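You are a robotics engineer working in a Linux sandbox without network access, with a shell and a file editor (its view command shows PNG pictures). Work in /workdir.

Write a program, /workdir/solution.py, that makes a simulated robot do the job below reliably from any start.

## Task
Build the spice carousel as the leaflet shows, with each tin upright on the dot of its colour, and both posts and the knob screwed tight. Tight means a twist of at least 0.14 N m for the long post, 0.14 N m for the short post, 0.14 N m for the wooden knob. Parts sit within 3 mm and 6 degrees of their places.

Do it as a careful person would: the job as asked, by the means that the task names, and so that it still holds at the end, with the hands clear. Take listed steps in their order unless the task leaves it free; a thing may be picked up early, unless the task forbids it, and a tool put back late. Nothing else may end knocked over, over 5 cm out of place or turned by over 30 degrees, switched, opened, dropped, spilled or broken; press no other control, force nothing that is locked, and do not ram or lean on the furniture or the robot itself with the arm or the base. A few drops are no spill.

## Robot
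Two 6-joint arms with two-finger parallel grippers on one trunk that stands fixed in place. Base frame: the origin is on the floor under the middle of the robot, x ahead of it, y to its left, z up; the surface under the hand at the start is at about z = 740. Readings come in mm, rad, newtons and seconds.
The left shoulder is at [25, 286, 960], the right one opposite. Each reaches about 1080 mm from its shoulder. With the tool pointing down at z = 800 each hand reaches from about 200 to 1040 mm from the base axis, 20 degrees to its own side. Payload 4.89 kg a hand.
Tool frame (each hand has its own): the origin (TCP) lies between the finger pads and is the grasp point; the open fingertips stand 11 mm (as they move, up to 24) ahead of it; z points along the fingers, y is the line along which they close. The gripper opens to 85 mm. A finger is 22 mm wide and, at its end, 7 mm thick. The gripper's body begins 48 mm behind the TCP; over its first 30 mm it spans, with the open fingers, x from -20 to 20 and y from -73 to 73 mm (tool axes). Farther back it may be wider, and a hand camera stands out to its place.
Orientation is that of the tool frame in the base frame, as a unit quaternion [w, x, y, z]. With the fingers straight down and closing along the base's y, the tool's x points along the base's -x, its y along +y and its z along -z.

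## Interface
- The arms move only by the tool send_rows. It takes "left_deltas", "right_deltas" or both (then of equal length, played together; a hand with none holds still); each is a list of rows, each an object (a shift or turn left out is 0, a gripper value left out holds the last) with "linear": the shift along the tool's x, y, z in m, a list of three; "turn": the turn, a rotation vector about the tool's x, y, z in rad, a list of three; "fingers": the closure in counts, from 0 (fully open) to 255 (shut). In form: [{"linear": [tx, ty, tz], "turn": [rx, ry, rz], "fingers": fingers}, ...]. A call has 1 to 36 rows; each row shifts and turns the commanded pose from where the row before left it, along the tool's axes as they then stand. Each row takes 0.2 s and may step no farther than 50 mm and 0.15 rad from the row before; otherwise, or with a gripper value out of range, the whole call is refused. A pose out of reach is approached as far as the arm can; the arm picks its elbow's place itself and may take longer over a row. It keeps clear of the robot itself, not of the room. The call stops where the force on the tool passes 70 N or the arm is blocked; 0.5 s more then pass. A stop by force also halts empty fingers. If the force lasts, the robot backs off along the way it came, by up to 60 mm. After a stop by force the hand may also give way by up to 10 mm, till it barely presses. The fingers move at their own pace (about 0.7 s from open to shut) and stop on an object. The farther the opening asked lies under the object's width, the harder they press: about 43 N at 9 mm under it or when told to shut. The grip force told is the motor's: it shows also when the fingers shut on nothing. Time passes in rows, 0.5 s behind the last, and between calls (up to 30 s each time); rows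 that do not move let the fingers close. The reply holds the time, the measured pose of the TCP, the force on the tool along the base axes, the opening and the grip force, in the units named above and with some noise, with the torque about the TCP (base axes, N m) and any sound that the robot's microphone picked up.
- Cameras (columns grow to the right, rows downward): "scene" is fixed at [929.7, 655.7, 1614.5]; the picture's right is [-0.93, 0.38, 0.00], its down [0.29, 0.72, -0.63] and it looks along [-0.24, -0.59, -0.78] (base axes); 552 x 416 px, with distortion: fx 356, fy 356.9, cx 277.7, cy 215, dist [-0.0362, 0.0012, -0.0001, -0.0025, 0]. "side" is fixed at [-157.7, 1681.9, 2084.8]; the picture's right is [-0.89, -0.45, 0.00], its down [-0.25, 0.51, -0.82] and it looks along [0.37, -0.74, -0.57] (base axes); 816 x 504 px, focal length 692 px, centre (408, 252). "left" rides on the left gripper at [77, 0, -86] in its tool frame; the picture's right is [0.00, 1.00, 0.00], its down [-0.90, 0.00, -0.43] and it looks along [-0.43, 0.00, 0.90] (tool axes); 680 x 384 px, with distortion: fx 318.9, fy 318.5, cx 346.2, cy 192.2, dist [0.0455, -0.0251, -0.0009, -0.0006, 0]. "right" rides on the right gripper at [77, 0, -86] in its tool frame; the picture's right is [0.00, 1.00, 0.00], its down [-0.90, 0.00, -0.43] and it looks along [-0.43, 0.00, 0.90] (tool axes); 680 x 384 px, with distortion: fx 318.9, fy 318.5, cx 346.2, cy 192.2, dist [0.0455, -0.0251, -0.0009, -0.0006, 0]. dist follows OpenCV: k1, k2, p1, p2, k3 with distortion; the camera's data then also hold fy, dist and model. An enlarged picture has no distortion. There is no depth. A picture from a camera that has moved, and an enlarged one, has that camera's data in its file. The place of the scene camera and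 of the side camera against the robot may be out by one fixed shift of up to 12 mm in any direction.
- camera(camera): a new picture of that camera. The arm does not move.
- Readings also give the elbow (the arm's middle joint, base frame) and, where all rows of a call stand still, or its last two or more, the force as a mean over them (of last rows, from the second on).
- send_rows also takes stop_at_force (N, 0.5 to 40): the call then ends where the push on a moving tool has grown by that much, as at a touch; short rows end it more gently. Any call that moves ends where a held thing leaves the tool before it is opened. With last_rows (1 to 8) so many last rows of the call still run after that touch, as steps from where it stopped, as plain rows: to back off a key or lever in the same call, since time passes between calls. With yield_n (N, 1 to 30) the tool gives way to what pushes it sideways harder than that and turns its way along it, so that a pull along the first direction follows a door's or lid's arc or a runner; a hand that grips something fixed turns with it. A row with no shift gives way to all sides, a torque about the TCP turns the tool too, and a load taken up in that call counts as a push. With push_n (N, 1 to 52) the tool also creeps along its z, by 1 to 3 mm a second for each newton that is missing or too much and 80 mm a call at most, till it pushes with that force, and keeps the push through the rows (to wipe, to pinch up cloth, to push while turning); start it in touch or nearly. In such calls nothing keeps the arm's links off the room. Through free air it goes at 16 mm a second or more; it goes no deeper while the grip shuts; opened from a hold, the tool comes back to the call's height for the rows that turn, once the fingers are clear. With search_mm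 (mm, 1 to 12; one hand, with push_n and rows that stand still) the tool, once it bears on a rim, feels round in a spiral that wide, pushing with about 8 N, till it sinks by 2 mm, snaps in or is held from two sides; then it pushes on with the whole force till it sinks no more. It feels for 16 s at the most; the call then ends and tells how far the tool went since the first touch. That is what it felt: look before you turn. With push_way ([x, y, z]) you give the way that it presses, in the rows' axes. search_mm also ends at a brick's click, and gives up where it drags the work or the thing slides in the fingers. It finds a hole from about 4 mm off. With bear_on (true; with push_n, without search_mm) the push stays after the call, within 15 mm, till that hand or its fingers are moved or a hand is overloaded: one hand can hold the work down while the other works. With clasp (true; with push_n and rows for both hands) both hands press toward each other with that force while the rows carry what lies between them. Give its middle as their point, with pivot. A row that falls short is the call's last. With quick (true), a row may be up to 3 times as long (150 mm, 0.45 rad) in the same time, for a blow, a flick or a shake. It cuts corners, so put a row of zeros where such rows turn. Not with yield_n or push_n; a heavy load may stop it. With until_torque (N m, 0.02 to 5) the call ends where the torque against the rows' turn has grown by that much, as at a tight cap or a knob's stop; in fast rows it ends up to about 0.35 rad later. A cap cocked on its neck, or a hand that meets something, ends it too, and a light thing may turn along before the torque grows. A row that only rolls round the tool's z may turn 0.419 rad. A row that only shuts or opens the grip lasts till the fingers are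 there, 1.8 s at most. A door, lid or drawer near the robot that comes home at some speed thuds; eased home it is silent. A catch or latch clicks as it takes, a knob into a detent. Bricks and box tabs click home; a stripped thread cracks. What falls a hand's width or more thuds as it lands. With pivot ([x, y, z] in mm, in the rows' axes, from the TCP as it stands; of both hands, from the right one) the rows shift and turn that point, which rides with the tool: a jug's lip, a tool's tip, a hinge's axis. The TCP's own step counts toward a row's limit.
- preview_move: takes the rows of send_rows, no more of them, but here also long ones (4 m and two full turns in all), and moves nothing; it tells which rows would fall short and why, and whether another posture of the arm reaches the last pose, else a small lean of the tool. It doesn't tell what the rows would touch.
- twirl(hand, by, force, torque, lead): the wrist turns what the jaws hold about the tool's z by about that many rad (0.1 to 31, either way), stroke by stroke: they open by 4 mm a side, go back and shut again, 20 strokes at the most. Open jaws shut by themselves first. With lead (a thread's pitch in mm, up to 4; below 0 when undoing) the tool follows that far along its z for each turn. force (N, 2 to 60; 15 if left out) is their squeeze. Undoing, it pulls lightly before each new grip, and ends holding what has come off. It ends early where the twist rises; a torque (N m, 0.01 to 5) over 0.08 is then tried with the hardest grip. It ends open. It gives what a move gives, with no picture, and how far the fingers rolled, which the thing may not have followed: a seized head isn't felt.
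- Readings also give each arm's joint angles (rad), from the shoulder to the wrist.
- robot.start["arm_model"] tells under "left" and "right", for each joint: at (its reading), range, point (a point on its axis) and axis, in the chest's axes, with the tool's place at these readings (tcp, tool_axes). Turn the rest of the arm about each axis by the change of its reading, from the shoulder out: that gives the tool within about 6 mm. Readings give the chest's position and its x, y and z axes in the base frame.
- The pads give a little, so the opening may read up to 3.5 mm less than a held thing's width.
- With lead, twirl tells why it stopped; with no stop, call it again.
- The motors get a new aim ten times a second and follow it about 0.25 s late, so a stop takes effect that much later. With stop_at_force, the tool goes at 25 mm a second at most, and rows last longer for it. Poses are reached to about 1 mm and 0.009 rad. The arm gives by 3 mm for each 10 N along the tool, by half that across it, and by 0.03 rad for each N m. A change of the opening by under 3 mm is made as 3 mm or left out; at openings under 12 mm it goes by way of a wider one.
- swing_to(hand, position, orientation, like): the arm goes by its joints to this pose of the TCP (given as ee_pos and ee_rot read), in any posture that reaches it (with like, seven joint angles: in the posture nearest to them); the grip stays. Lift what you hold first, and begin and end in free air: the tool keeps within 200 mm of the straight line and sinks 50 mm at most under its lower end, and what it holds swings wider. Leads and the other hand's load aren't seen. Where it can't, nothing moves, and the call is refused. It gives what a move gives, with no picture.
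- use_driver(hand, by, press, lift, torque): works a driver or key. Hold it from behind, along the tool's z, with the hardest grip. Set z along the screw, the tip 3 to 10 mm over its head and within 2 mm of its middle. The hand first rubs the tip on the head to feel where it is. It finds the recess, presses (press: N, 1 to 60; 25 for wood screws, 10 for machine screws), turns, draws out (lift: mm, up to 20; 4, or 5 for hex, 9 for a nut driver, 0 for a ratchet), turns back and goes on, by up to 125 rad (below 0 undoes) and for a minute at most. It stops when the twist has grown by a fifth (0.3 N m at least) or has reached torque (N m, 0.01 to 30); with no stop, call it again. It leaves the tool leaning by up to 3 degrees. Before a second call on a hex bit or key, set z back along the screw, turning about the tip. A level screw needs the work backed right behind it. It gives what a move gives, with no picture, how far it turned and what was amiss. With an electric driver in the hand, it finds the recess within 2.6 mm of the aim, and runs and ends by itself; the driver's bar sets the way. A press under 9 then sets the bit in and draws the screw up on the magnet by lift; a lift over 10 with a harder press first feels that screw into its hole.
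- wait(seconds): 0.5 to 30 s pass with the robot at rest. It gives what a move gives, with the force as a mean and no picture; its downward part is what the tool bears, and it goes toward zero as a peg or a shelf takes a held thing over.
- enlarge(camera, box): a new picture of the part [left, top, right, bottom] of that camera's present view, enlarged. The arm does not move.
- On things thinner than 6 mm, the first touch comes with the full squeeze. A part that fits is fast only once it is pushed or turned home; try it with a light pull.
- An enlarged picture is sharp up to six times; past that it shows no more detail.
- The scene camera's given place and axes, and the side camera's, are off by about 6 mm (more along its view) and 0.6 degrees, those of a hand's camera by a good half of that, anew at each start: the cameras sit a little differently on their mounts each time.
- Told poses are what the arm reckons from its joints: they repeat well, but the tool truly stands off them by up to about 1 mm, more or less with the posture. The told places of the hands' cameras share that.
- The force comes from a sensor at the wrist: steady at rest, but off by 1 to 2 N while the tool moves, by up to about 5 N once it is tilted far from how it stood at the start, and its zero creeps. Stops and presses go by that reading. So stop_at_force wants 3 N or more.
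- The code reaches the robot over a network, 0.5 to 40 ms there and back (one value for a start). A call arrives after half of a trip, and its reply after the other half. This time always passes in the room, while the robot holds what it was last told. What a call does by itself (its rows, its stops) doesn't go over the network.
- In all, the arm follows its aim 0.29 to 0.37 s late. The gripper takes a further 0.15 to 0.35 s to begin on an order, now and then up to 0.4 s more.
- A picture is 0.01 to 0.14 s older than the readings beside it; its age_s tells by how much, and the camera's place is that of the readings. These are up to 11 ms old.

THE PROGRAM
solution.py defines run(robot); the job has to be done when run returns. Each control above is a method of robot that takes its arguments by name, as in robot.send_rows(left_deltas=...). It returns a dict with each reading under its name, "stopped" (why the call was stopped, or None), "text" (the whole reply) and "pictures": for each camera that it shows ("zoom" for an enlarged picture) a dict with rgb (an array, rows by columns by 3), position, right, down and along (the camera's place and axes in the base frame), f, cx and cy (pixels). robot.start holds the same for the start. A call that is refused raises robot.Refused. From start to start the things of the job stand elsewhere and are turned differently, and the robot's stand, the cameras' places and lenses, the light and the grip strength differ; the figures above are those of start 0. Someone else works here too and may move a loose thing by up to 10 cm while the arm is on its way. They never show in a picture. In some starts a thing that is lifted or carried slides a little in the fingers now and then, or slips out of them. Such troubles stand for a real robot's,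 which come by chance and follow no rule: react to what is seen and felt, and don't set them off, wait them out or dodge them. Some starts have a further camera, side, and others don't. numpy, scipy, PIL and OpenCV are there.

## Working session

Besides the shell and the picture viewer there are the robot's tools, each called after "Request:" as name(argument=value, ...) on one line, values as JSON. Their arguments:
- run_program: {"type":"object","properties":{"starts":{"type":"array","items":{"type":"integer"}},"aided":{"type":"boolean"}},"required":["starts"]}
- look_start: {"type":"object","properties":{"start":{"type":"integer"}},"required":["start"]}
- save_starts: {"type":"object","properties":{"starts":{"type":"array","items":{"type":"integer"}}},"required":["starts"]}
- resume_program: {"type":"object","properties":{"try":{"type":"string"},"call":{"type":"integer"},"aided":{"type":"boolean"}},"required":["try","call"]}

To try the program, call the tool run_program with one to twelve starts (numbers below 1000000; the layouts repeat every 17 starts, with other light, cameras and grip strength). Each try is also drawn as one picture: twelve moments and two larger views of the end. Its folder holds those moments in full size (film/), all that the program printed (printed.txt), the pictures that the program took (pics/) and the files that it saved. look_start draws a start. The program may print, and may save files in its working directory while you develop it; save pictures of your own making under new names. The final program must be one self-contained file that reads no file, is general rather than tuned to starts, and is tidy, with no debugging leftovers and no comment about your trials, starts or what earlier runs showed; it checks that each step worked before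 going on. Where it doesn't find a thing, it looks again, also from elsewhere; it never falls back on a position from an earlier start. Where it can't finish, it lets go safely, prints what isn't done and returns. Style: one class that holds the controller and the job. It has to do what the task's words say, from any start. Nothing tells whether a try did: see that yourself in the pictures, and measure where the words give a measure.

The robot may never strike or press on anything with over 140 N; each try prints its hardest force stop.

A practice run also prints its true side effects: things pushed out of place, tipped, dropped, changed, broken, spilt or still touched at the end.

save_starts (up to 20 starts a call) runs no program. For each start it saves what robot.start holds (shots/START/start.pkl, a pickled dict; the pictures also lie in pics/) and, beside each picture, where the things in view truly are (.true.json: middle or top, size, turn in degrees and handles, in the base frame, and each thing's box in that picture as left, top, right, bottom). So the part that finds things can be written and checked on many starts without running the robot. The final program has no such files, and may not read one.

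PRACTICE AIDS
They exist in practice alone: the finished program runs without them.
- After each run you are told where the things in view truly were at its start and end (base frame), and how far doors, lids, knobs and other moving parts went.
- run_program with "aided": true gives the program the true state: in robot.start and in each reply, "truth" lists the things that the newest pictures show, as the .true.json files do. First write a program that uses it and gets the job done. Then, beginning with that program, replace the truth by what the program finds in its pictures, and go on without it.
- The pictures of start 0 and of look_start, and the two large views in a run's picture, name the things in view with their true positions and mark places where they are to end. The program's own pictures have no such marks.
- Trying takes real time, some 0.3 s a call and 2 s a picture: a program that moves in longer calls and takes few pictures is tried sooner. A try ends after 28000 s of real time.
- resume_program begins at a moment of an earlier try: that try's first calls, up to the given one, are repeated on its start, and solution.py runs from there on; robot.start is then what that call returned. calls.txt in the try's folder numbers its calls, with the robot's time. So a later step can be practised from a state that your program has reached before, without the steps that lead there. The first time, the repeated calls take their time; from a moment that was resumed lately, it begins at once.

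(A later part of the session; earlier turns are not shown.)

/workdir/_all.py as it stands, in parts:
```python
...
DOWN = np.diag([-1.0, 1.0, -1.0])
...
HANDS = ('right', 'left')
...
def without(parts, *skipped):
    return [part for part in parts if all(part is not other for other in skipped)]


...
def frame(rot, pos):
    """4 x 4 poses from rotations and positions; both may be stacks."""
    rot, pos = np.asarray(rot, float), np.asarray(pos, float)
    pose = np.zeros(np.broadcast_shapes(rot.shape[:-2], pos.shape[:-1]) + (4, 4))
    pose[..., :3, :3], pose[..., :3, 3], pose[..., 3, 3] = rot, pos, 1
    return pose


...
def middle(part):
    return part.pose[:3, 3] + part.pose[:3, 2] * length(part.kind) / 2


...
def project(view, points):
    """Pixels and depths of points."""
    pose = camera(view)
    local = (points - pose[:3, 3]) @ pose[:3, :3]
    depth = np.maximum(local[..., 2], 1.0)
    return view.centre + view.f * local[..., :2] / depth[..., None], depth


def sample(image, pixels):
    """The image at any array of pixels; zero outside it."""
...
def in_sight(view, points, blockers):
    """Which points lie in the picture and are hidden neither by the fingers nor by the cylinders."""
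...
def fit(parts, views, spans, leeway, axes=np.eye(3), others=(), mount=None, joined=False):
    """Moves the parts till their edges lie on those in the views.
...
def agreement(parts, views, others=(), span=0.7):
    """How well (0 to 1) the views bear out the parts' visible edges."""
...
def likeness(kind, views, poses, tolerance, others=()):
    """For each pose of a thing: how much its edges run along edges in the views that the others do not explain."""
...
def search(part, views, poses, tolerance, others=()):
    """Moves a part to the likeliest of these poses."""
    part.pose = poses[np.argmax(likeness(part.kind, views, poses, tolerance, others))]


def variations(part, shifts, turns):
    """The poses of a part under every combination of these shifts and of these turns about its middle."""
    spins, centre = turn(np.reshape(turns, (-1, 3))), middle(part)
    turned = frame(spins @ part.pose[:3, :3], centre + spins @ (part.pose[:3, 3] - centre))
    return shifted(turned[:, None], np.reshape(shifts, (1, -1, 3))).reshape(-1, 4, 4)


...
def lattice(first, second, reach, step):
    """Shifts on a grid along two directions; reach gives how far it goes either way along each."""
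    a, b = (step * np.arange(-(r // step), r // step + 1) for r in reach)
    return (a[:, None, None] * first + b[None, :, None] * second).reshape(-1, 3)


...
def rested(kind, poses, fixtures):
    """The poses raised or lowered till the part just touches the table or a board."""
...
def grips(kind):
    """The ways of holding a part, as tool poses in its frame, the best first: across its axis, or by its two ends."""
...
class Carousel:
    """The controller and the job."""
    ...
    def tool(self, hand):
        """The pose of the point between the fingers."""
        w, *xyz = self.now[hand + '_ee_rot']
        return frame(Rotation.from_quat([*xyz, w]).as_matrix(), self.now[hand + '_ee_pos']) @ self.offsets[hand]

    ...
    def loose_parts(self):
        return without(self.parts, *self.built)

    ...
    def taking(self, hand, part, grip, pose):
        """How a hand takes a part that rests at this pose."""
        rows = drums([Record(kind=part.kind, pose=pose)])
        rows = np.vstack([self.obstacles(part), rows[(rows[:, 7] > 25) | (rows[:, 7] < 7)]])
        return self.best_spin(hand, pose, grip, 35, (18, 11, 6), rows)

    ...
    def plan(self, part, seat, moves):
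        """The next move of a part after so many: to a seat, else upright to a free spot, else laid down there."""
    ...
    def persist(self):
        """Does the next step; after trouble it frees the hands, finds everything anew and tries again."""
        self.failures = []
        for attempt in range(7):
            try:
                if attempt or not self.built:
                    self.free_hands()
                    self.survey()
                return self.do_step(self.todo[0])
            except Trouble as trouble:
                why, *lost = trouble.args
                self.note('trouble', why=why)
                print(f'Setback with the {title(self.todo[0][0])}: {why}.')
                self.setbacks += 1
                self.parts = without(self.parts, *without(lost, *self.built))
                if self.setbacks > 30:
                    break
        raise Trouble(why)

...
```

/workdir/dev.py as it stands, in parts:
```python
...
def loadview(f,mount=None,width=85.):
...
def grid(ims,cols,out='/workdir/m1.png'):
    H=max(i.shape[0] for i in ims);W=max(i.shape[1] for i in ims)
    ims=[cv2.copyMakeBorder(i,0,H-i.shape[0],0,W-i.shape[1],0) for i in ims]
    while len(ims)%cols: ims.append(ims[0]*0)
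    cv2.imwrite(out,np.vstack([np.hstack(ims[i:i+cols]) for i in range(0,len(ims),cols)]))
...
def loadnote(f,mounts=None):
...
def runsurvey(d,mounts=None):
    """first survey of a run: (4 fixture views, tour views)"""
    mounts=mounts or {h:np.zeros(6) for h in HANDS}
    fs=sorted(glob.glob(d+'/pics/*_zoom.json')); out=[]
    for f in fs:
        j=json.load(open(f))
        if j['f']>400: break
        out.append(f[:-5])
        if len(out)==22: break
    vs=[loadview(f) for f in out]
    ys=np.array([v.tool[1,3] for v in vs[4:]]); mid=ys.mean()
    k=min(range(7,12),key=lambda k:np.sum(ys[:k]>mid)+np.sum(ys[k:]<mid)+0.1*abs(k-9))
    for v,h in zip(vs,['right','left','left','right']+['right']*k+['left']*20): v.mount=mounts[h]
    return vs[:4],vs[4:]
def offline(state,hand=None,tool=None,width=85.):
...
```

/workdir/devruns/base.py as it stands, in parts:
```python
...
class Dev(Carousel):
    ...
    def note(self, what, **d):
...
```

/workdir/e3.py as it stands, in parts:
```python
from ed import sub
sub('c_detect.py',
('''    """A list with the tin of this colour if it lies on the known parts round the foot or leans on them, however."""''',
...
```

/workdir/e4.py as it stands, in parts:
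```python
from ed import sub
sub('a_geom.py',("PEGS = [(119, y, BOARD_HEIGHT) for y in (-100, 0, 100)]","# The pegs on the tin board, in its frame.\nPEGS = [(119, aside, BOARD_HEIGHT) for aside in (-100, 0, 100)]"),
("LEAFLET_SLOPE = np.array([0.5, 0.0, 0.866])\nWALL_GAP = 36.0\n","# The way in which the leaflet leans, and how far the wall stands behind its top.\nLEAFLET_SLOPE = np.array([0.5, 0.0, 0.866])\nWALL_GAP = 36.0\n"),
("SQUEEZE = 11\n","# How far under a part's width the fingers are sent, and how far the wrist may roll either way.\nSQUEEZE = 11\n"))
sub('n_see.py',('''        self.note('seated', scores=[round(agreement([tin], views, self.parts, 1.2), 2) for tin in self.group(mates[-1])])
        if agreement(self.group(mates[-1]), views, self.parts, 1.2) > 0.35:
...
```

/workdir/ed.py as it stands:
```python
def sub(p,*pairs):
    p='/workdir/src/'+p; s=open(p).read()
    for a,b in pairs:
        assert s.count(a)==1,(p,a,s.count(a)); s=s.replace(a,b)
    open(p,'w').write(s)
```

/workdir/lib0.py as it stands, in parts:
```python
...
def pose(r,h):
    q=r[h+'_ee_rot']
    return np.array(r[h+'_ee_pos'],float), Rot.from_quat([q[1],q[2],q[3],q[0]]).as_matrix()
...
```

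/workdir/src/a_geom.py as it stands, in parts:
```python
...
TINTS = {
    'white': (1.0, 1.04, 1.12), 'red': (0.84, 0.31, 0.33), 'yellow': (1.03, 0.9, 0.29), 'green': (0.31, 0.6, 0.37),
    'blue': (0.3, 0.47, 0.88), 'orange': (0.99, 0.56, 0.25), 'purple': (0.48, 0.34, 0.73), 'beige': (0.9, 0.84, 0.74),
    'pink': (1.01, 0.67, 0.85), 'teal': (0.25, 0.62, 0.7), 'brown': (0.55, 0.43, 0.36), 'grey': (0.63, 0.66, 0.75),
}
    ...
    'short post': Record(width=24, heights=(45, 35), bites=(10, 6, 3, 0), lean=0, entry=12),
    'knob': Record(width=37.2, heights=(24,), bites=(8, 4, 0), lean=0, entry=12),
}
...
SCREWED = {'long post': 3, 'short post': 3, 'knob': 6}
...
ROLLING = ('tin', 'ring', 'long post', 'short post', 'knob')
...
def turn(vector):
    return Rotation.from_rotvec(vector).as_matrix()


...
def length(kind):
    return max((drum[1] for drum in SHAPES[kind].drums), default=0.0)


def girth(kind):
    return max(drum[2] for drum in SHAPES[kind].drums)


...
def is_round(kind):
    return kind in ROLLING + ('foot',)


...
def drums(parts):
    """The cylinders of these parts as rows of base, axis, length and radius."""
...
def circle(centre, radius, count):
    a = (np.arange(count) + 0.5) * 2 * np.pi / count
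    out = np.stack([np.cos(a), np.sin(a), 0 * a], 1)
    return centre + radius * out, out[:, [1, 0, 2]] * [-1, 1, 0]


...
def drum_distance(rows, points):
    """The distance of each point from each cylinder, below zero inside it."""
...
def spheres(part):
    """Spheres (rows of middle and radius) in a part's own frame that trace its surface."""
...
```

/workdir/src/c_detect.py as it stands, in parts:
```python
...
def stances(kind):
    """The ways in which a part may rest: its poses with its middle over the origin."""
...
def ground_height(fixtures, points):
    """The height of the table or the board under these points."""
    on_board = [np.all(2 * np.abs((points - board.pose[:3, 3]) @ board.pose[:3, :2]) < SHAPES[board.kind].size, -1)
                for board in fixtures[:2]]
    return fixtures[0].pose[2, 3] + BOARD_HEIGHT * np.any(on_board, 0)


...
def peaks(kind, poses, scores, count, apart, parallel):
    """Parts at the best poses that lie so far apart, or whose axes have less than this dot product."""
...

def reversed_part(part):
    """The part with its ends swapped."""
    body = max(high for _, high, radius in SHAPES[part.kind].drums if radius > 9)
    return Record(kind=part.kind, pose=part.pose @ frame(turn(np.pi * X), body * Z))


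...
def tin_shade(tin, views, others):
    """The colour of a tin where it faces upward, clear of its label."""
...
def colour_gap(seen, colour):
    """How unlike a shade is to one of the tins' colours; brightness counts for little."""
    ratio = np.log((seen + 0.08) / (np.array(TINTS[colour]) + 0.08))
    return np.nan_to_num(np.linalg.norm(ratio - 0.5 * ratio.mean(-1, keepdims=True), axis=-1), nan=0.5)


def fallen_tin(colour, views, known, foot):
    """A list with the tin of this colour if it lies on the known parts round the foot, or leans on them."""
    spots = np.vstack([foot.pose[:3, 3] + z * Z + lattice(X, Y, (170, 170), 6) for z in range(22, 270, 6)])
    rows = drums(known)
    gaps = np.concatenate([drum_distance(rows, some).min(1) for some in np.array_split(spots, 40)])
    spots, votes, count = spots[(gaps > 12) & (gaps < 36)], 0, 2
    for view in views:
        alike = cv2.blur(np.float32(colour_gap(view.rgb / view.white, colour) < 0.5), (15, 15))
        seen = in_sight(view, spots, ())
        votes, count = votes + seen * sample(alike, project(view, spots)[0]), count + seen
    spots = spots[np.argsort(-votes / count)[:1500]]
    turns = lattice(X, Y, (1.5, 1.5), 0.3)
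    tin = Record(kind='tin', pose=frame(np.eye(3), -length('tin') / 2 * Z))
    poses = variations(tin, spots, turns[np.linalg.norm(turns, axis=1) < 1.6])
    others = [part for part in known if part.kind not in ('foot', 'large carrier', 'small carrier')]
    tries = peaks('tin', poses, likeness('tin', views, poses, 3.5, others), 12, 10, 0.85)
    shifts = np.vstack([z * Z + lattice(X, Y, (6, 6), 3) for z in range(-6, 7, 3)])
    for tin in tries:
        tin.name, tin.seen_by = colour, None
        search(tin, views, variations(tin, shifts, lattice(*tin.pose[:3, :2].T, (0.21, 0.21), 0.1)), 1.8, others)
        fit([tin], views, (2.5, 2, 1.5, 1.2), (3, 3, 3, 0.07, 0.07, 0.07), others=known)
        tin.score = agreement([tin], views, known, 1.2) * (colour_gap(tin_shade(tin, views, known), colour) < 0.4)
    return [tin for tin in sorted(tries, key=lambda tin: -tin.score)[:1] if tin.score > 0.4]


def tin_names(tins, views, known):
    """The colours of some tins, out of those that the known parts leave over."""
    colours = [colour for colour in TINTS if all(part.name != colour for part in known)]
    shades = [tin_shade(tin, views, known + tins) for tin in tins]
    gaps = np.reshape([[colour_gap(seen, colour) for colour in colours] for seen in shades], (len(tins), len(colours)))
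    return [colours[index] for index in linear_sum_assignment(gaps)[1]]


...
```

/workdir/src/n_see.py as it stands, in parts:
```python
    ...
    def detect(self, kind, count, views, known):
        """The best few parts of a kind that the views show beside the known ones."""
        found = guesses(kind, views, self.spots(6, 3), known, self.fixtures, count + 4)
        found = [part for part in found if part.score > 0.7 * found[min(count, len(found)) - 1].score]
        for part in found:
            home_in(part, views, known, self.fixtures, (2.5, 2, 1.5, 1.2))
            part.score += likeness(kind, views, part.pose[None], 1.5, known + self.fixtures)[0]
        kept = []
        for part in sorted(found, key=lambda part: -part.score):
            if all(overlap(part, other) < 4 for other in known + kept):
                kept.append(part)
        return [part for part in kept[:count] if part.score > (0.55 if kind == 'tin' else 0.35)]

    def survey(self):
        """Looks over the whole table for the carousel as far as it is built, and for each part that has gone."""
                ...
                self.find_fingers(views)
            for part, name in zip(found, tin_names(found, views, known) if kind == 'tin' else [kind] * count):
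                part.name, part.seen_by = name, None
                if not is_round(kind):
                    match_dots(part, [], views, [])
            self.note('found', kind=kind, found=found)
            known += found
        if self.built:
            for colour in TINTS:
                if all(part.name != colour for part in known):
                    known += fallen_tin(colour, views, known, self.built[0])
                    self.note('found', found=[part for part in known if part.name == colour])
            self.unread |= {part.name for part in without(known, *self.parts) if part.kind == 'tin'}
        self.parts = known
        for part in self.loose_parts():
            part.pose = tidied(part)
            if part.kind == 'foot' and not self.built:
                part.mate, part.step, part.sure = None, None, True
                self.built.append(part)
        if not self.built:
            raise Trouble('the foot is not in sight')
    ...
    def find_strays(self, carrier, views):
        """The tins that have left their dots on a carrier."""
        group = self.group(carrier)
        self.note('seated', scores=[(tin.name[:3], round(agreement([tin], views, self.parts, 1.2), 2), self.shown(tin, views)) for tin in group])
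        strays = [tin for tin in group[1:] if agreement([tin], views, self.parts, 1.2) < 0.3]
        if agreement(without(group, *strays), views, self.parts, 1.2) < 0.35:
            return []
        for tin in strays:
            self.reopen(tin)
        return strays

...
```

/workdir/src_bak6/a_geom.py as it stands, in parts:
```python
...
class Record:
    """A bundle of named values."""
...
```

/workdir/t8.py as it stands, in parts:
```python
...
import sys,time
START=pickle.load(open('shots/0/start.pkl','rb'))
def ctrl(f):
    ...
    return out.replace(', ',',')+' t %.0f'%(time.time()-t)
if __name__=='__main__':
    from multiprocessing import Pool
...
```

```bash
cd /workdir
for s in 1 3 5 6 7 9 12 15; do echo "== $s"; grep -E "DROP|TOPPLE|REOPEN|seated" runs/035_start$s/log.txt | grep -v "\[('foo\|\[('lar', [0-9.]*, [0-9]*)\]" | uniq -f2 | sed "s/{'scores': //; s/'//g" | cut -c1-200 | head -14; done; ls runs/035_start1/film | head -20; cat t29.py
```

```text
== 1
[99 177s] DROP ring at [769.72 199.36 848.83] row 14 lean 0
[225 391s] DROP large carrier at [732.75 368.9  895.55] row 14 lean 0
== 3
[100 175s] DROP ring at [648.89 179.82 875.17] row 11 lean 0
[226 393s] DROP large carrier at [686.25 400.85 895.16] row 11 lean 0
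== 5
[102 179s] DROP ring at [765.68  64.39 859.74] row 13 lean 0
== 6
[102 181s] DROP ring at [724.18  31.6  860.51] row 12 lean 0
[282 503s] DROP long post at [ 770.96 -128.16  928.4 ] row 7 lean 0
[739 1348s] seated [(lar, 0.56, 798), (whi, 0.78, 489), (pur, 0.63, 367), (ora, 0.62, 271), (blu, 0.61, 412), (gre, 0.68, 489), (yel, 0.76, 475)]}
[771 1424s] TOPPLE [-20.86  11.86   0.  ]
[802 1488s] DROP ring at [614.43 241.29 985.1 ] row 18 lean 0
[861 1572s] seated [(lar, 0.43, 589), (whi, 0.72, 436), (pur, 0.6, 293), (ora, 0.62, 350), (blu, 0.63, 448), (gre, 0.69, 559), (yel, 0.72, 525), (red, 0.16, 518)]}
[861 1572s] REOPEN red
[970 1780s] seated [(lar, 0.54, 562), (whi, 0.73, 595), (pur, 0.56, 423), (ora, 0.53, 347), (blu, 0.62, 344), (gre, 0.68, 409), (yel, 0.73, 512), (red, 0.69, 530)]}
[1030 1881s] seated [(lar, 0.49, 635), (whi, 0.77, 490), (pur, 0.63, 371), (ora, 0.58, 263), (blu, 0.59, 409), (gre, 0.66, 490), (yel, 0.74, 473), (red, 0.7, 506)]}
[1090 1985s] seated [(lar, 0.45, 577), (whi, 0.74, 440), (pur, 0.62, 289), (ora, 0.6, 350), (blu, 0.63, 451), (gre, 0.69, 562), (yel, 0.73, 530), (red, 0.66, 521)]}
[1150 2094s] seated [(lar, 0.54, 563), (whi, 0.75, 593), (pur, 0.56, 422), (ora, 0.55, 354), (blu, 0.63, 341), (gre, 0.66, 406), (yel, 0.74, 515), (red, 0.7, 531)]}
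[1210 2193s] seated [(lar, 0.5, 629), (whi, 0.77, 488), (pur, 0.63, 372), (ora, 0.58, 256), (blu, 0.59, 408), (gre, 0.66, 493), (yel, 0.76, 474), (red, 0.71, 503)]}
[1270 2291s] seated [(lar, 0.46, 590), (whi, 0.74, 442), (pur, 0.6, 294), (ora, 0.61, 347), (blu, 0.64, 455), (gre, 0.68, 563), (yel, 0.71, 527), (red, 0.66, 515)]}
== 7
[102 172s] DROP ring at [810.29 230.69 859.47] row 8 lean 0
[623 1173s] TOPPLE [ 20.7  -12.15   0.  ]
[683 1284s] DROP small carrier at [700.37 195.61 999.79] row 18 lean 14
[742 1368s] seated [(lar, 0.54, 641), (whi, 0.65, 403), (pur, 0.63, 546), (ora, 0.69, 482), (blu, 0.46, 522), (gre, 0.56, 546), (yel, 0.69, 419), (red, 0.13, 395)]}
[742 1368s] REOPEN red
[906 1700s] seated [(lar, 0.56, 242), (whi, 0.49, 287), (pur, 0.62, 317), (ora, 0.68, 239), (blu, 0.3, 234), (gre, 0.63, 180), (yel, 0.54, 183), (red, 0.44, 255)]}
[1247 2405s] DROP knob at [ 819.69 -230.79  884.54] row 15 lean 3
[1304 2484s] seated [(sma, 0.65, 288), (bei, 0.73, 185), (gre, 0.72, 219), (bro, 0.68, 251), (tea, 0.67, 144), (pin, 0.65, 211)]}
[1364 2580s] seated [(sma, 0.65, 315), (bei, 0.75, 121), (gre, 0.7, 272), (bro, 0.7, 237), (tea, 0.67, 142), (pin, 0.66, 154)]}
[1424 2677s] seated [(sma, 0.65, 278), (bei, 0.7, 194), (gre, 0.69, 207), (bro, 0.7, 255), (tea, 0.59, 104), (pin, 0.67, 177)]}
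[1484 2771s] seated [(sma, 0.64, 288), (bei, 0.73, 184), (gre, 0.72, 223), (bro, 0.68, 250), (tea, 0.67, 145), (pin, 0.64, 213)]}
[1544 2865s] seated [(sma, 0.64, 322), (bei, 0.76, 112), (gre, 0.69, 269), (bro, 0.7, 235), (tea, 0.66, 143), (pin, 0.67, 155)]}
[1604 2961s] seated [(sma, 0.64, 274), (bei, 0.71, 192), (gre, 0.63, 207), (bro, 0.7, 258), (tea, 0.61, 105), (pin, 0.64, 177)]}
== 9
[102 180s] DROP ring at [721.71 235.33 860.29] row 11 lean 0
[228 394s] DROP large carrier at [785.15 527.42 825.73] row 0 lean 0
[594 1093s] seated [(lar, 0.68, 1241), (whi, 0.7, 510), (pur, 0.67, 472)]}
[827 1585s] TOPPLE [-7.84  4.41  0.  ]
[858 1646s] DROP ring at [400.99 446.59 892.18] row 5 lean 1
[917 1733s] seated [(lar, 0.51, 646), (whi, 0.66, 547), (pur, 0.64, 464), (ora, 0.69, 438), (blu, 0.68, 494), (gre, 0.63, 389), (yel, 0.71, 427), (red, 0.11, 493)]}
[917 1733s] REOPEN red
[995 1876s] seated [(lar, 0.47, 726), (whi, 0.69, 486), (pur, 0.69, 487), (ora, 0.72, 433), (blu, 0.66, 423), (gre, 0.64, 498), (yel, 0.71, 484)]}
[1073 2018s] seated [(lar, 0.45, 720), (whi, 0.69, 498), (pur, 0.64, 469), (ora, 0.71, 463), (blu, 0.67, 498), (gre, 0.65, 482), (yel, 0.71, 314)]}
[1151 2158s] seated [(lar, 0.44, 766), (whi, 0.67, 547), (pur, 0.64, 468), (ora, 0.69, 438), (blu, 0.68, 496), (gre, 0.64, 390), (yel, 0.7, 435)]}
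[1283 2457s] seated [(lar, 0.57, 206), (whi, 0.74, 191), (pur, 0.72, 265), (ora, 0.74, 255), (blu, 0.74, 160), (gre, 0.72, 172), (yel, 0.75, 179), (red, 0.74, 154)]}
[1303 2491s] DROP small carrier at [654.79 380.78 884.58] row 3 lean 15
[1363 2578s] seated [(lar, 0.51, 599), (whi, 0.72, 488), (pur, 0.69, 483), (ora, 0.7, 400), (blu, 0.65, 401), (gre, 0.64, 441), (yel, 0.73, 473), (red, 0.68, 450)]}
[1435 2710s] seated [(lar, 0.58, 259), (whi, 0.69, 302), (pur, 0.64, 296), (ora, 0.6, 245), (blu, 0.59, 220), (gre, 0.66, 221), (yel, 0.66, 182), (red, 0.66, 252)]}
== 12
[102 179s] DROP ring at [742.31 140.88 860.18] row 8 lean 0
[228 392s] DROP large carrier at [721.77 291.11 870.87] row 10 lean 0
[702 1345s] TOPPLE [-20.8   11.98   0.  ]
[770 1480s] DROP small carrier at [ 604.96  196.74 1000.84] row 16 lean 15
[829 1566s] seated [(lar, 0.53, 645), (whi, 0.73, 506), (pur, 0.68, 372), (ora, 0.65, 276), (blu, 0.71, 370), (gre, 0.69, 521), (yel, 0.75, 472), (red, 0.16, 507)]}
[829 1566s] REOPEN red
[889 1678s] seated [(lar, 0.58, 770), (whi, 0.7, 391), (pur, 0.71, 336), (ora, 0.62, 360), (blu, 0.71, 479), (gre, 0.69, 546), (yel, 0.75, 496)]}
[949 1792s] seated [(lar, 0.58, 773), (whi, 0.72, 601), (pur, 0.72, 454), (ora, 0.63, 359), (blu, 0.71, 349), (gre, 0.66, 421), (yel, 0.76, 543)]}
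[1009 1903s] seated [(lar, 0.56, 812), (whi, 0.72, 514), (pur, 0.66, 371), (ora, 0.63, 279), (blu, 0.72, 381), (gre, 0.69, 524), (yel, 0.74, 472)]}
[1069 2014s] seated [(lar, 0.58, 771), (whi, 0.71, 383), (pur, 0.72, 328), (ora, 0.64, 361), (blu, 0.7, 472), (gre, 0.68, 553), (yel, 0.74, 497)]}
[1129 2127s] seated [(lar, 0.59, 773), (whi, 0.72, 594), (pur, 0.71, 455), (ora, 0.62, 355), (blu, 0.71, 348), (gre, 0.66, 427), (yel, 0.75, 551)]}
== 15
[102 174s] DROP ring at [882.06 277.72 860.38] row 10 lean 0
[229 386s] DROP large carrier at [884.88 577.34 854.53] row 2 lean 0
[356 597s] DROP long post at [929.73  21.72 916.94] row 3 lean 30
[857 1516s] seated [(lar, 0.55, 689), (whi, 0.7, 417), (pur, 0.67, 383), (ora, 0.61, 356), (blu, 0.59, 412), (gre, 0.69, 583), (yel, 0.72, 507)]}
[893 1610s] TOPPLE [-8.38  3.29  0.  ]
[956 1700s] seated [(lar, 0.47, 558), (whi, 0.77, 575), (pur, 0.65, 395), (ora, 0.58, 279), (blu, 0.55, 264), (gre, 0.61, 426), (yel, 0.73, 513), (red, 0.16, 513)]}
[956 1700s] REOPEN red
[1016 1812s] seated [(lar, 0.51, 551), (whi, 0.78, 475), (pur, 0.69, 337), (ora, 0.6, 240), (blu, 0.59, 383), (gre, 0.67, 474), (yel, 0.81, 481)]}
[1076 1913s] seated [(lar, 0.5, 532), (whi, 0.69, 406), (pur, 0.67, 372), (ora, 0.59, 355), (blu, 0.55, 411), (gre, 0.71, 578), (yel, 0.72, 507)]}
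[1137 2017s] seated [(lar, 0.49, 527), (whi, 0.77, 576), (pur, 0.67, 397), (ora, 0.58, 275), (blu, 0.57, 262), (gre, 0.63, 427), (yel, 0.74, 514)]}
[1197 2117s] seated [(lar, 0.5, 549), (whi, 0.77, 471), (pur, 0.68, 343), (ora, 0.59, 245), (blu, 0.59, 385), (gre, 0.66, 478), (yel, 0.81, 486)]}
[1257 2219s] seated [(lar, 0.49, 531), (whi, 0.66, 409), (pur, 0.68, 379), (ora, 0.62, 353), (blu, 0.58, 410), (gre, 0.71, 578), (yel, 0.72, 504)]}
00_0s.png
01_27s.png
02_69s.png
03_120s.png
04_159s.png
05_228s.png
06_288s.png
07_408s.png
08_514s.png
09_646s.png
10_905s.png
11_955s.png
import sys, glob, pickle, numpy as np, cv2
run = sys.argv[1]
tiles = []
for d in sorted(glob.glob(f'runs/{run}_start*')):
    row = []
    # first picture of the pink tin's mate check, last verify (knob)
    fs = sorted(glob.glob(d + '/n*_verify.pkl'))
    for f, i in ((fs[-3], 0), (fs[-3], 1), (fs[-1], 0)):
        n = pickle.load(open(f, 'rb'))
        im = n['views'][i]['rgb']
        im = cv2.resize(im, (320, 181), interpolation=cv2.INTER_AREA)[::-1, ::-1].copy()
        cv2.putText(im, d.split('start')[1] + ' ' + n['part']['name'], (4, 14), 0, .5, (255, 255, 0), 1)
        row.append(im)
    tiles.append(np.hstack(row))
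half = (len(tiles) + 1) // 2
tiles += [0 * tiles[0]] * (2 * half - len(tiles))
cv2.imwrite('m1.png', np.hstack([np.vstack(tiles[:half]), np.vstack(tiles[half:])])[..., ::-1])
```

```bash
cd /workdir && export OMP_NUM_THREADS=1 OPENBLAS_NUM_THREADS=1; grep -E "found knob" runs/035_start7/log.txt | tail -2; grep -E "found ring" runs/035_start6/log.txt | tail -3; cat > t35.py <<'EOF'
"""t35.py run:x,y,z[:half] ... -> crops of the last tour round a point"""
from dev import *
import sys
def lastviews(d,n=18,upto=1e9):
    fs=[f for f in sorted(glob.glob(d+'/pics/*_zoom.json'),key=lambda f:int(os.path.basename(f).split('_')[0])) if int(os.path.basename(f).split('_')[0])<=upto]
    return [f[:-5] for f in fs if json.load(open(f))['f']<400][-n:]
if __name__=='__main__':
    ims=[]
    for a in sys.argv[1:]:
        r,p,*h=a.split(':'); p=np.array(p.split(','),float); h=float(h[0]) if h else 90; c=[]
        for f in lastviews('runs/'+r,36):
            v=loadview(f); u,z=project(v,p); s=h*v.f/z
            if z>50 and np.all(u>s*.7) and np.all(u<v.size-s*.7) and in_sight(v,p[None],()).all(): c.append((z,v,u,s))
        c.sort(key=lambda t:t[0])
        for z,v,u,s in [c[i] for i in np.linspace(0,len(c)*.5,4).astype(int)]:
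            M=np.array([[-200/s,0,200+u[0]*200/s],[0,-200/s,150+u[1]*200/s]])
            im=cv2.warpAffine(v.rgb[...,::-1],M,(400,300),flags=cv2.INTER_CUBIC); cv2.putText(im,r[-8:],(4,16),0,.6,(0,255,255),2); ims.append(im)
    grid(ims,4)
EOF
python t35.py 035_start1:735,362,778:170 035_start3:683,381,773:170 035_start6:644,200,759 035_start12:576,149,762
```

```text
[72 86s]  found knob 0.86 [ 939. -263.  756.] 0.42;
[1304 2484s]  found knob 1.12 [ 725. -195.  764.] -1.00;
[1030 1881s]  found ring 0.43 [800.  90. 761.] -0.24;
[1090 1985s]  found ring 0.44 [770. 113. 762.] -0.42;
[1270 2291s]  found ring 0.41 [769. 113. 761.] -0.42;
```

View /workdir/m1.png

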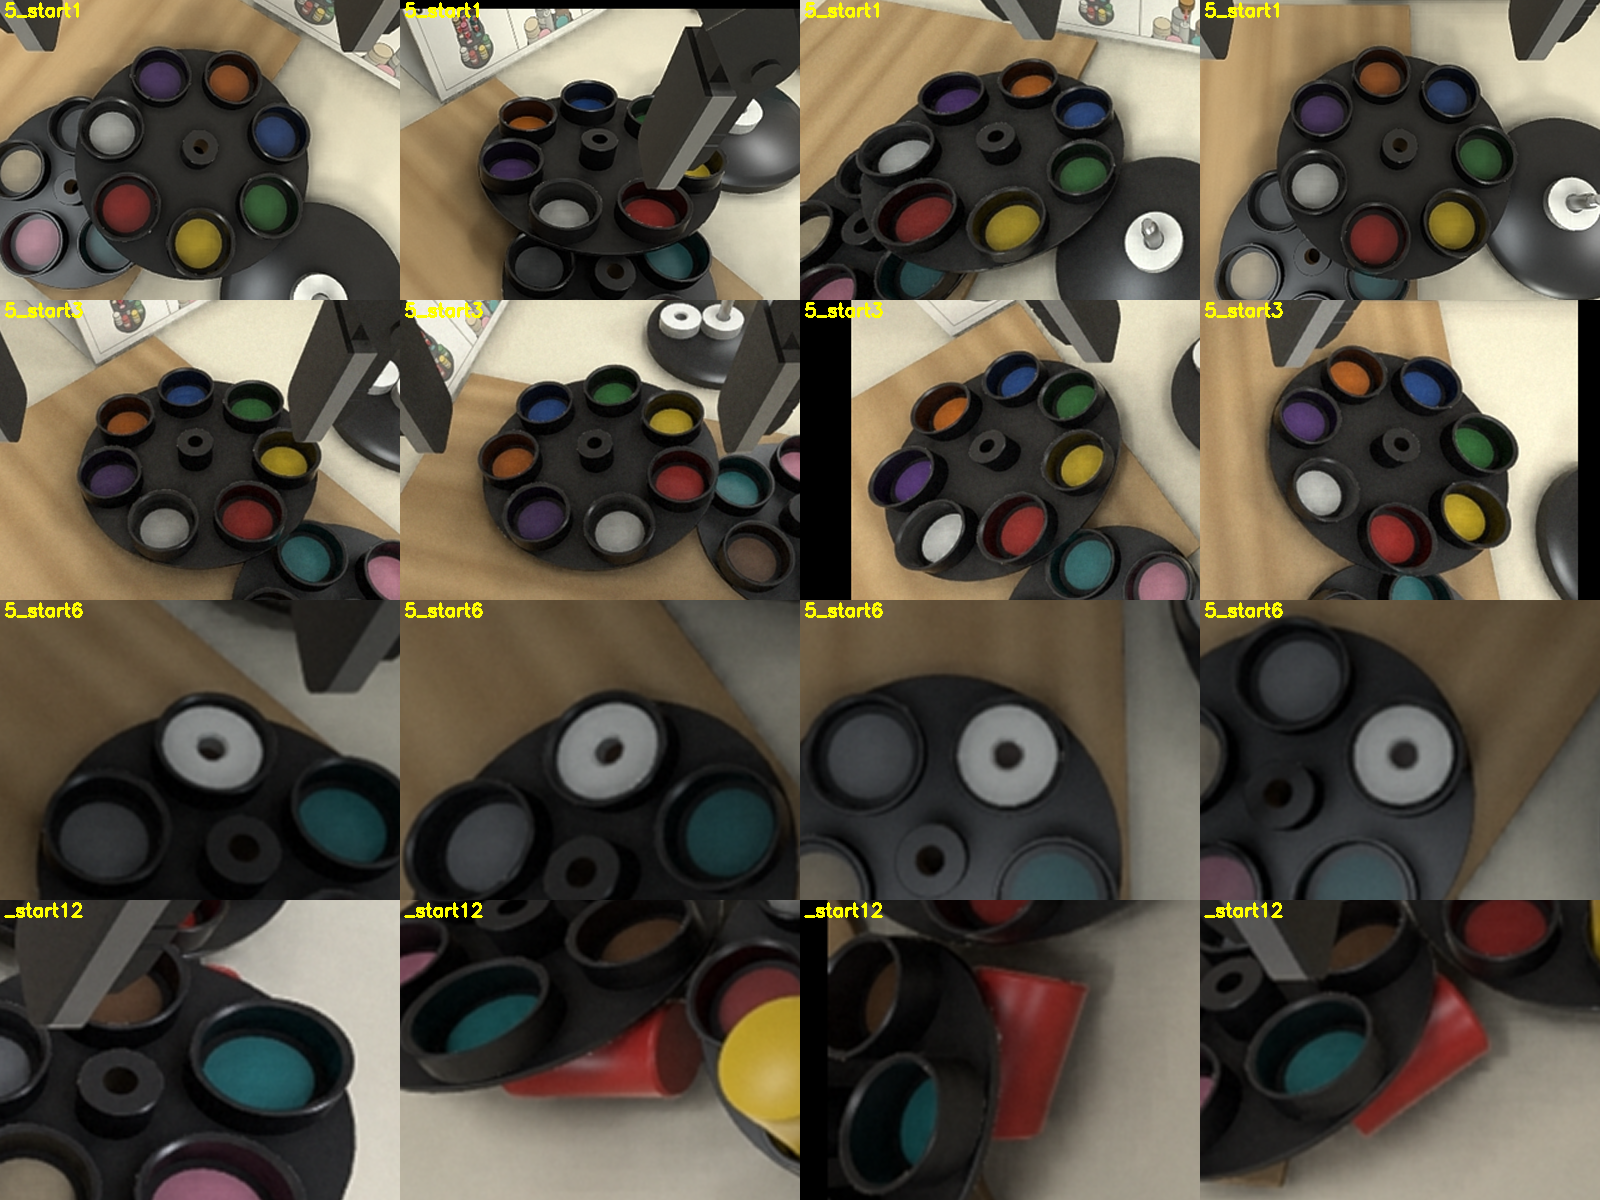

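```bash
cd /workdir && for d in runs/02[1245678]_* runs/035_*; do n=$(grep -c "closed w" $d/log.txt 2>/dev/null); s=$(grep -E "held thing left|slipped|slid askew" $d/printed.txt | sed 's/Setback with the //; s/: .*held thing left.*//; s/:.*slipped.*/(s)/; s/:.*askew.*/(askew)/' | tr '\n' ','); echo -n "${d#runs/}[${n:-?}] $s | "; done | sed 's/_start/:/g'; echo; grep -E "plan red|found red|inspect red" runs/035_start15/log.txt | tail -4 | cut -c1-170;  grep -E "plan red|found red|inspect red|uncover|plan small" runs/035_start9/log.txt | cut -c1-170
```

```text
021:100[59]  | 021:102[20]  | 021:103[2]  | 021:104[25]  | 021:105[2]  | 021:106[2]  | 022:120[?]  | 022:122[0]  | 022:123[12]  | 022:124[22]  | 022:125[0]  | 022:126[0]  | 022:127[17]  | 022:128[?]  | 022:132[6]  | 022:133[0]  | 022:134[?]  | 022:135[?]  | 024:137[27]  | 024:139[27]  | 024:140[30]  | 024:142[28]  | 024:143[34]  | 024:144[28]  | 024:149[27]  | 024:151[31]  | 025:158[21] green tin, | 025:162[21]  | 025:163[21]  | 025:164[21]  | 025:165[24]  | 025:167[26] purple tin, | 025:169[20]  | 025:172[28] long post(s),pink tin,pink tin(s), | 026:0[26]  | 026:10[16]  | 026:13[32]  | 026:16[23]  | 026:2[6]  | 026:3[8]  | 026:6[19]  | 026:9[19]  | 027:1[19] long post(s), | 027:11[18]  | 027:12[19]  | 027:14[24] long post(s), | 027:5[18]  | 027:8[18]  | 028:187[?]  | 028:188[?]  | 028:190[?] ring, | 028:191[?]  | 028:193[?] beige tin, | 028:194[?] teal tin,teal tin(s), | 028:195[?]  | 028:202[?]  | 035:1[3]  | 035:12[15]  | 035:15[15]  | 035:3[3]  | 035:5[3]  | 035:6[14]  | 035:7[26]  | 035:9[35] orange tin,beige tin, | 
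[861 1544s] plan red left (0, 43.8, 0.0) direct cost 5.0 open 62 room 25.0
[875 1568s]  inspect red [-0.3 -1.9 -0.8] 0.5deg score 0.76 at [591.85  92.48 774.48] az 1.000
[878 1576s] plan red left (0, 43.8, 0.0) direct cost 4.3 open 62 room 25.0
[956 1700s]  found red 0.60 [821. 250. 812.] 0.47;
[805 1541s] plan red right (0, 43.8, 0.0) direct cost 4.0 open 62 room 25.0
[813 1555s]  inspect red [0.  0.1 0.6] 0.2deg score 0.77 at [607.63 -92.54 783.73] az 1.000
[813 1555s] plan red right (0, 43.8, 0.0) direct cost 4.0 open 62 room 25.0
[917 1733s]  found red 0.55 [416. 435. 782.] 1.00;
[921 1763s] plan red left (0, 43.8, 0.0) direct cost 4.9 open 62 room 25.0
[935 1789s]  inspect red [-5.3  5.  -3.3] 15.4deg score 0.29 at [410.76 440.33 779.14] az 0.975
[995 1876s]  found red 0.66 [420. 437. 774.] 0.99;
[999 1901s] plan red left (0, 43.8, 0.0) direct cost 4.9 open 62 room 25.0
[1013 1925s]  inspect red [-0.   3.8  6.3] 10.7deg score 0.24 at [420.2  440.58 780.26] az 0.990
[1073 2018s]  found red 0.65 [419. 432. 779.] 0.98;
[1077 2042s] plan red left (0, 43.8, 0.0) direct cost 5.1 open 62 room 25.0
[1091 2066s]  inspect red [ 0.5 -0.1  3.5] 1.3deg score 0.23 at [419.51 431.62 782.88] az 0.974
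[1151 2158s]  found red 0.65 [611. 183. 811.] 0.50;
[1155 2187s] plan red right (120, 43.8, 2.4) [483.86 216.26 761.86] cost 34.6 open 50 room 1.9
[1164 2209s]  inspect red [0.3 0.9 0.4] 0.5deg score 0.68 at [611.5  184.09 811.57] az 0.504
[1164 2209s] plan red right (120, 43.8, 2.4) [483.86 216.26 761.86] cost 37.9 open 50 room 1.5
[1183 2260s] plan red left (30, 43.8, 1.0) direct cost 8.7 open 62 room 21.4
[1201 2295s]  inspect red [-1.1 -0.3 -1.6] 0.4deg score 0.65 at [463.19 187.08 761.49] az 0.009
[1201 2295s] plan red left (30, 43.8, 1.5) direct cost 8.0 open 62 room 24.4
[1283 2457s] plan small carrier left (15, 30, 1.5) direct cost 11.9 open 36 room 2.9
[1291 2470s] plan small carrier left (15, 30, 1.5) direct cost 11.9 open 36 room 2.9
[1367 2598s] plan small carrier left (15, 30, 1.5) direct cost 12.6 open 36 room 2.9
[1381 2620s] plan small carrier left (15, 30, 1.5) direct cost 11.9 open 36 room 2.9
```

```bash
cd /workdir && export OMP_NUM_THREADS=1 OPENBLAS_NUM_THREADS=1; ls runs/035_start7/*.pkl | grep state | tr '\n' ' ' | sed 's/runs.035_start7.//g'; cat > t36.py <<'EOF'
from dev import *
c=offline('runs/035_start7/state_17.pkl'); print([p.name for p in c.loose_parts()])
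part=c.loose_parts()[0]; part.pose=frame(DOWN,[725,-195,764+16.5])
for grip in grips('knob'):
    if grip.lean>100 or grip.width<35:
        print(grip.lean,grip.width,round(grip.cost,1),[round(c.taking(h,part,grip,part.pose).cost,1) for h in HANDS],end=' | ')
part.pose=rested('knob',part.pose[None],c.fixtures)[0]; print(middle(part))
print(c.plan(part,frame(np.eye(3),[740,118,979]),0).cost)
EOF
python t36.py
```

```text
state_1.pkl state_10.pkl state_11.pkl state_12.pkl state_13.pkl state_14.pkl state_15.pkl state_16.pkl state_17.pkl state_18.pkl state_2.pkl state_3.pkl state_4.pkl state_5.pkl state_6.pkl state_7.pkl state_8.pkl state_9.pkl ['pink', 'knob']
120 37.2 1.9 [inf, inf] | 120 37.2 1.9 [inf, inf] | 135 37.2 1.9 [inf, inf] | 135 37.2 1.9 [inf, inf] | 120 37.2 2.4 [inf, inf] | 120 37.2 2.4 [inf, inf] | 135 37.2 2.4 [inf, inf] | 135 37.2 2.4 [inf, inf] | 120 37.2 2.9 [inf, inf] | 120 37.2 2.9 [inf, inf] | 135 37.2 2.9 [inf, inf] | 135 37.2 2.9 [inf, inf] | 90 33 3.2 [inf, inf] | 90 33 3.2 [inf, inf] | 90 33 4.0 [inf, inf] | 90 33 4.0 [inf, inf] | [ 725.   -195.    746.93]
inf
```

```bash
cd /workdir && export OMP_NUM_THREADS=1 OPENBLAS_NUM_THREADS=1; cat t32.py; python - <<'EOF'
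from ed import sub
s=open('src/c_detect.py').read()
a=s.index('def fallen_tin('); b=s.index('def tin_names(')
s=s[:a]+s[b:]
new='''def relief(parts, fixtures):
    """A chart of the heights of whatever is uppermost: a pixel for each 2 mm from x = 0 and y = -1000 on."""
    grid = lattice(Y, X, (1000, 1000), 2) + 1000 * X
    chart, discs = np.float32(ground_height(fixtures, grid)).reshape(1001, 1001), []
    for row in drums(parts):
        base, axis, (span, radius) = row[:3], row[3:6], row[6:]
        discs += [(*(base + z * axis + radius * np.hypot(*axis[:2]) * Z), radius) for z in np.linspace(0, span, 6)]
    for x, y, top, radius in sorted(discs, key=lambda disc: disc[2]):
        cv2.circle(chart, (round(x / 2), round(y / 2 + 500)), round(radius / 2), top, -1)
    return chart


def fallen(kind, views, spots, known, fixtures):
    """Parts of this kind that may lie on the known ones or lean on them, in any attitude."""
    chart, balls = relief(known, fixtures), spheres(Record(kind=kind))
    spots = spots[drum_distance(drums(known), spots + 25 * Z).min(1) < max(girth(kind), length(kind) / 2) + 10]
    widest, step = (0.32, 0.15) if not is_round(kind) else (3.0, 0.3) if kind in SCREWED else (1.6, 0.3)
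    tilts = lattice(X, Y, (widest, widest), step)
    spins = np.eye(3)[None] if is_round(kind) else stances(kind)[:, :3, :3]
    poses = []
    for rot in (turn(tilts[np.linalg.norm(tilts, axis=1) < widest])[:, None] @ spins).reshape(-1, 3, 3):
        base = spots - length(kind) / 2 * rot[:, 2]
        points = np.float32(base[:, None] + balls[:, :3] @ rot.T)
        gaps = points[..., 2] - balls[:, 3] - sample(chart, points[..., :2] / 2 + [0, 500])
        poses.append(frame(rot, base - np.outer(gaps.min(1), Z)))
    poses, others = np.concatenate(poses), upstanding(known) + fixtures
    found = peaks(kind, poses, likeness(kind, views, poses, 3.5, others), 10, 10, 0.85)
    shifts = np.vstack([z * Z + lattice(X, Y, (6, 6), 3) for z in range(-6, 7, 3)])
    for part in found:
        search(part, views, variations(part, shifts, lattice(*part.pose[:3, :2].T, (0.7 * step,) * 2, step / 3)), 1.8, others)
        fit([part], views, (4, 2.5, 2, 1.5, 1.2), (3, 3, 3, 0.07, 0.07, 0.07), others=known)
        part.score = agreement([part], views, known, 1.2) + likeness(kind, views, part.pose[None], 1.5, others)[0]
    return found


def upstanding(parts):
    """Those parts that are not wide and low, so that nothing is to be seen on top of them."""
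    return [part for part in parts if part.kind in ROLLING]


'''
s=s.replace('def reversed_part(',new+'def reversed_part(')
open('src/c_detect.py','w').write(s)
sub('n_see.py',
("""            part.score += likeness(kind, views, part.pose[None], 1.5, known + self.fixtures)[0]
        kept = []
""","""            part.score += likeness(kind, views, part.pose[None], 1.5, known + self.fixtures)[0]
        if self.built and kind == 'tin':
            found = [tin for tin in found if fits_colours(tin, views, known)]
        if self.built and sum(part.score > 0.9 for part in found) < count:
            more = fallen(kind, views, self.spots(6 if is_round(kind) else 9, 3), known, self.fixtures)
            found += [part for part in more if kind != 'tin' or fits_colours(part, views, known)]
        kept = []
"""),
("""            for colour in TINTS:
                if all(part.name != colour for part in known):
                    known += fallen_tin(colour, views, known, self.built[0])
                    self.note('found', found=[part for part in known if part.name == colour])
""",""),
("agreement([tin], views, self.parts, 1.2) < 0.3]","agreement([tin], views, self.parts, 1.2) < 0.25]"))
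sub('c_detect.py',
('''def tin_names(tins, views, known):
    """The colours of some tins, out of those that the known parts leave over."""
    colours = [colour for colour in TINTS if all(part.name != colour for part in known)]
''','''def spare_colours(known):
    return [colour for colour in TINTS if all(part.name != colour for part in known)]


def fits_colours(tin, views, known):
    """Whether a tin has one of the colours that the known parts leave over."""
    return any(colour_gap(tin_shade(tin, views, known), colour) < 0.4 for colour in spare_colours(known))


def tin_names(tins, views, known):
    """The colours of some tins, out of those that the known parts leave over."""
    colours = spare_colours(known)
'''))
sub('a_geom.py',("'knob': Record(width=37.2, heights=(24,),","'knob': Record(width=37.2, heights=(24, 19),"))
EOF
ls runs/02[67]_*/n*fallen* ; for s in 1 3 5 6 9 12 15; do ls runs/035_start$s/state_* | sed 's/.*state_//;s/.pkl//' | sort -n | tail -1 | tr '\n' ' '; done
```

```text
from dev import *
import time,sys
ims=[]
for f in sorted(glob.glob(f'runs/{sys.argv[1]}_start*/n*_fallen.pkl')):
    n=loadnote(f)
    print(f, n.lost, [(p.name, round(agreement([p], n.tour, n.parts, 1.2),2)) for p in n.built if p.kind=='tin'])
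    gone=[p for p in n.built if p.kind=='tin' and agreement([p], n.tour, n.parts, 1.2)<0.25]
    known=[p for p in n.parts if p.name not in [g.name for g in gone]]
    found=[]
    for c in n.lost+[g.name for g in gone]:
        t=time.time(); r=fallen_tin(c,n.tour,known,n.built[0])
        print('  ',c,[(round(p.score,2),middle(p).round(),p.pose[:3,2]) for p in r],round(time.time()-t))
        found+=r
    ims+=[draw(v,found,known)[::-1,::-1] for v in n.views[1::2]]
    for c in [p for p in n.built if p.kind=='tin' and p not in []][:1]:
        r=fallen_tin(c.name,n.tour,[p for p in known if p.name!=c.name]+found,n.built[0]); print('   seated',c.name,middle(c).round(),[(round(p.score,2),middle(p).round(),p.pose[:3,2]) for p in r])
    for c in ('beige','grey'):
        q=[p for p in known if p.name==c]
        r=fallen_tin(c,n.tour,known+found,n.built[0]); print('   absent',c,[(round(p.score,2),middle(p).round(),p.pose[:3,2]) for p in r])
grid([cv2.resize(i,None,fx=.7,fy=.7) for i in ims],4)
import resource; print(resource.getrusage(0).ru_maxrss//1000,'MB')
runs/026_start10/n204_fallen.pkl
runs/026_start2/n075_fallen.pkl
runs/026_start3/n107_fallen.pkl
runs/027_start11/n228_fallen.pkl
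runs/027_start8/n233_fallen.pkl
1 1 10 19 11 10 ls: cannot access 'runs/035_start5/state_*': No such file or directory
```

```bash
cd /workdir && export OMP_NUM_THREADS=1 OPENBLAS_NUM_THREADS=1; python - <<'EOF'
from ed import sub
sub('n_see.py',("""            more = fallen(kind, views, self.spots(6 if is_round(kind) else 9, 3), known, self.fixtures)
""","""            below = known + [part for part in without(self.parts, *known) if part.kind != kind]
            more = fallen(kind, views, self.spots(6 if is_round(kind) else 9, 3), below, self.fixtures)
"""))
EOF
cat > t37.py <<'EOF'
from dev import *
from t35 import lastviews
import sys,time
START=pickle.load(open('shots/0/start.pkl','rb'))
def tourof(d,mounts,upto=1e9):
    fs=lastviews(d,400,upto); ks=[int(os.path.basename(f).split('_')[0]) for f in fs]
    zs=sorted(int(os.path.basename(f).split('_')[0]) for f in glob.glob(d+'/pics/*_zoom.json'))
    runs=[[]]
    for f,k in zip(fs,ks):
        i=zs.index(k)
        if runs[-1] and zs[i-1]!=runs[-1][-1][1]: runs.append([])
        runs[-1].append((f,k))
    fs=[f for f,k in [r for r in runs if len(r)>=16][-1]]
    vs=[loadview(f) for f in fs]
    vs=vs[-19:-1] if len(fs)%18==1 else vs[-18:]
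    ys=np.array([v.tool[1,3] for v in vs]); mid=ys.mean()
    k=min(range(7,12),key=lambda k:np.sum(ys[:k]>mid)+np.sum(ys[k:]<mid)+0.1*abs(k-9))
    for v,h in zip(vs,['right']*k+['left']*20): v.mount=mounts[h]
    return vs
def case(run,name,true,drop=(),near=None):
    d='runs/'+run; n=loadnote(sorted(glob.glob(d+'/n*.pkl'))[-1]); c=Carousel(Record(start=START)); c.mounts=n.mounts; c.fixtures=n.fixtures
    vs=getattr(n,'tour',None) or tourof(d,n.mounts); kind='tin' if name in TINTS else name
    same=[p for p in n.parts if p.name==name]
    if name=='ring': foot=[p for p in n.parts if p.kind=='foot'][0]; same=[p for p in same if np.linalg.norm(middle(p)-np.array(true))<60 and np.linalg.norm((middle(p)-middle(foot))[:2])>10 or p.pose[2,3]>900]
    c.parts=[p for p in without(n.parts,*same) if p.name not in drop]; c.built=c.parts[:1]
    t=time.time(); f=c.detect(kind,1,vs,c.parts)
    print(run,name,true,[(round(p.score,2),middle(p).round(),p.pose[2,2].round(2)) for p in f],'%.0fs'%(time.time()-t),flush=True)
CASES=[('035_start1','large carrier',(735,362,778)),('035_start3','large carrier',(683,381,773)),('035_start3','ring',(642,178,764),('large carrier',)),('035_start5','ring',(778,88,764)),
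 ('035_start6','ring',(644,200,759)),('035_start15','red',(824,250,811)),('035_start12','small carrier',(0,0,0),('red',))]
if __name__=='__main__':
    for a in CASES: case(*a)
    for f in sorted(glob.glob('runs/02[67]_start*/n*_fallen.pkl')):
        n=pickle.load(open(f,'rb')); case(f.split('/')[1],n['lost'][0],(0,0,0))
EOF
python t37.py
```

```text
035_start1 large carrier (735, 362, 778) [(np.float64(1.08), array([736., 362., 777.]), np.float64(0.99))] 29s
035_start3 large carrier (683, 381, 773) [] 3s
035_start3 ring (642, 178, 764) [(np.float64(1.39), array([642., 178., 763.]), np.float64(1.0))] 17s
035_start5 ring (778, 88, 764) [(np.float64(1.29), array([776.,  88., 764.]), np.float64(1.0))] 17s
035_start6 ring (644, 200, 759) [(np.float64(0.36), array([707., 446., 771.]), np.float64(-0.12))] 19s
035_start15 red (824, 250, 811) [] 22s
035_start12 small carrier (0, 0, 0) [(np.float64(1.19), array([583., 215., 784.]), np.float64(0.96))] 25s
026_start10 yellow (0, 0, 0) [(np.float64(1.1), array([643., -13., 779.]), np.float64(0.77))] 23s
026_start2 white (0, 0, 0) [] 25s
026_start3 purple (0, 0, 0) [(np.float64(1.1), array([718., 121., 778.]), np.float64(0.69))] 22s
027_start11 red (0, 0, 0) [] 22s
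027_start8 red (0, 0, 0) [] 22s
```

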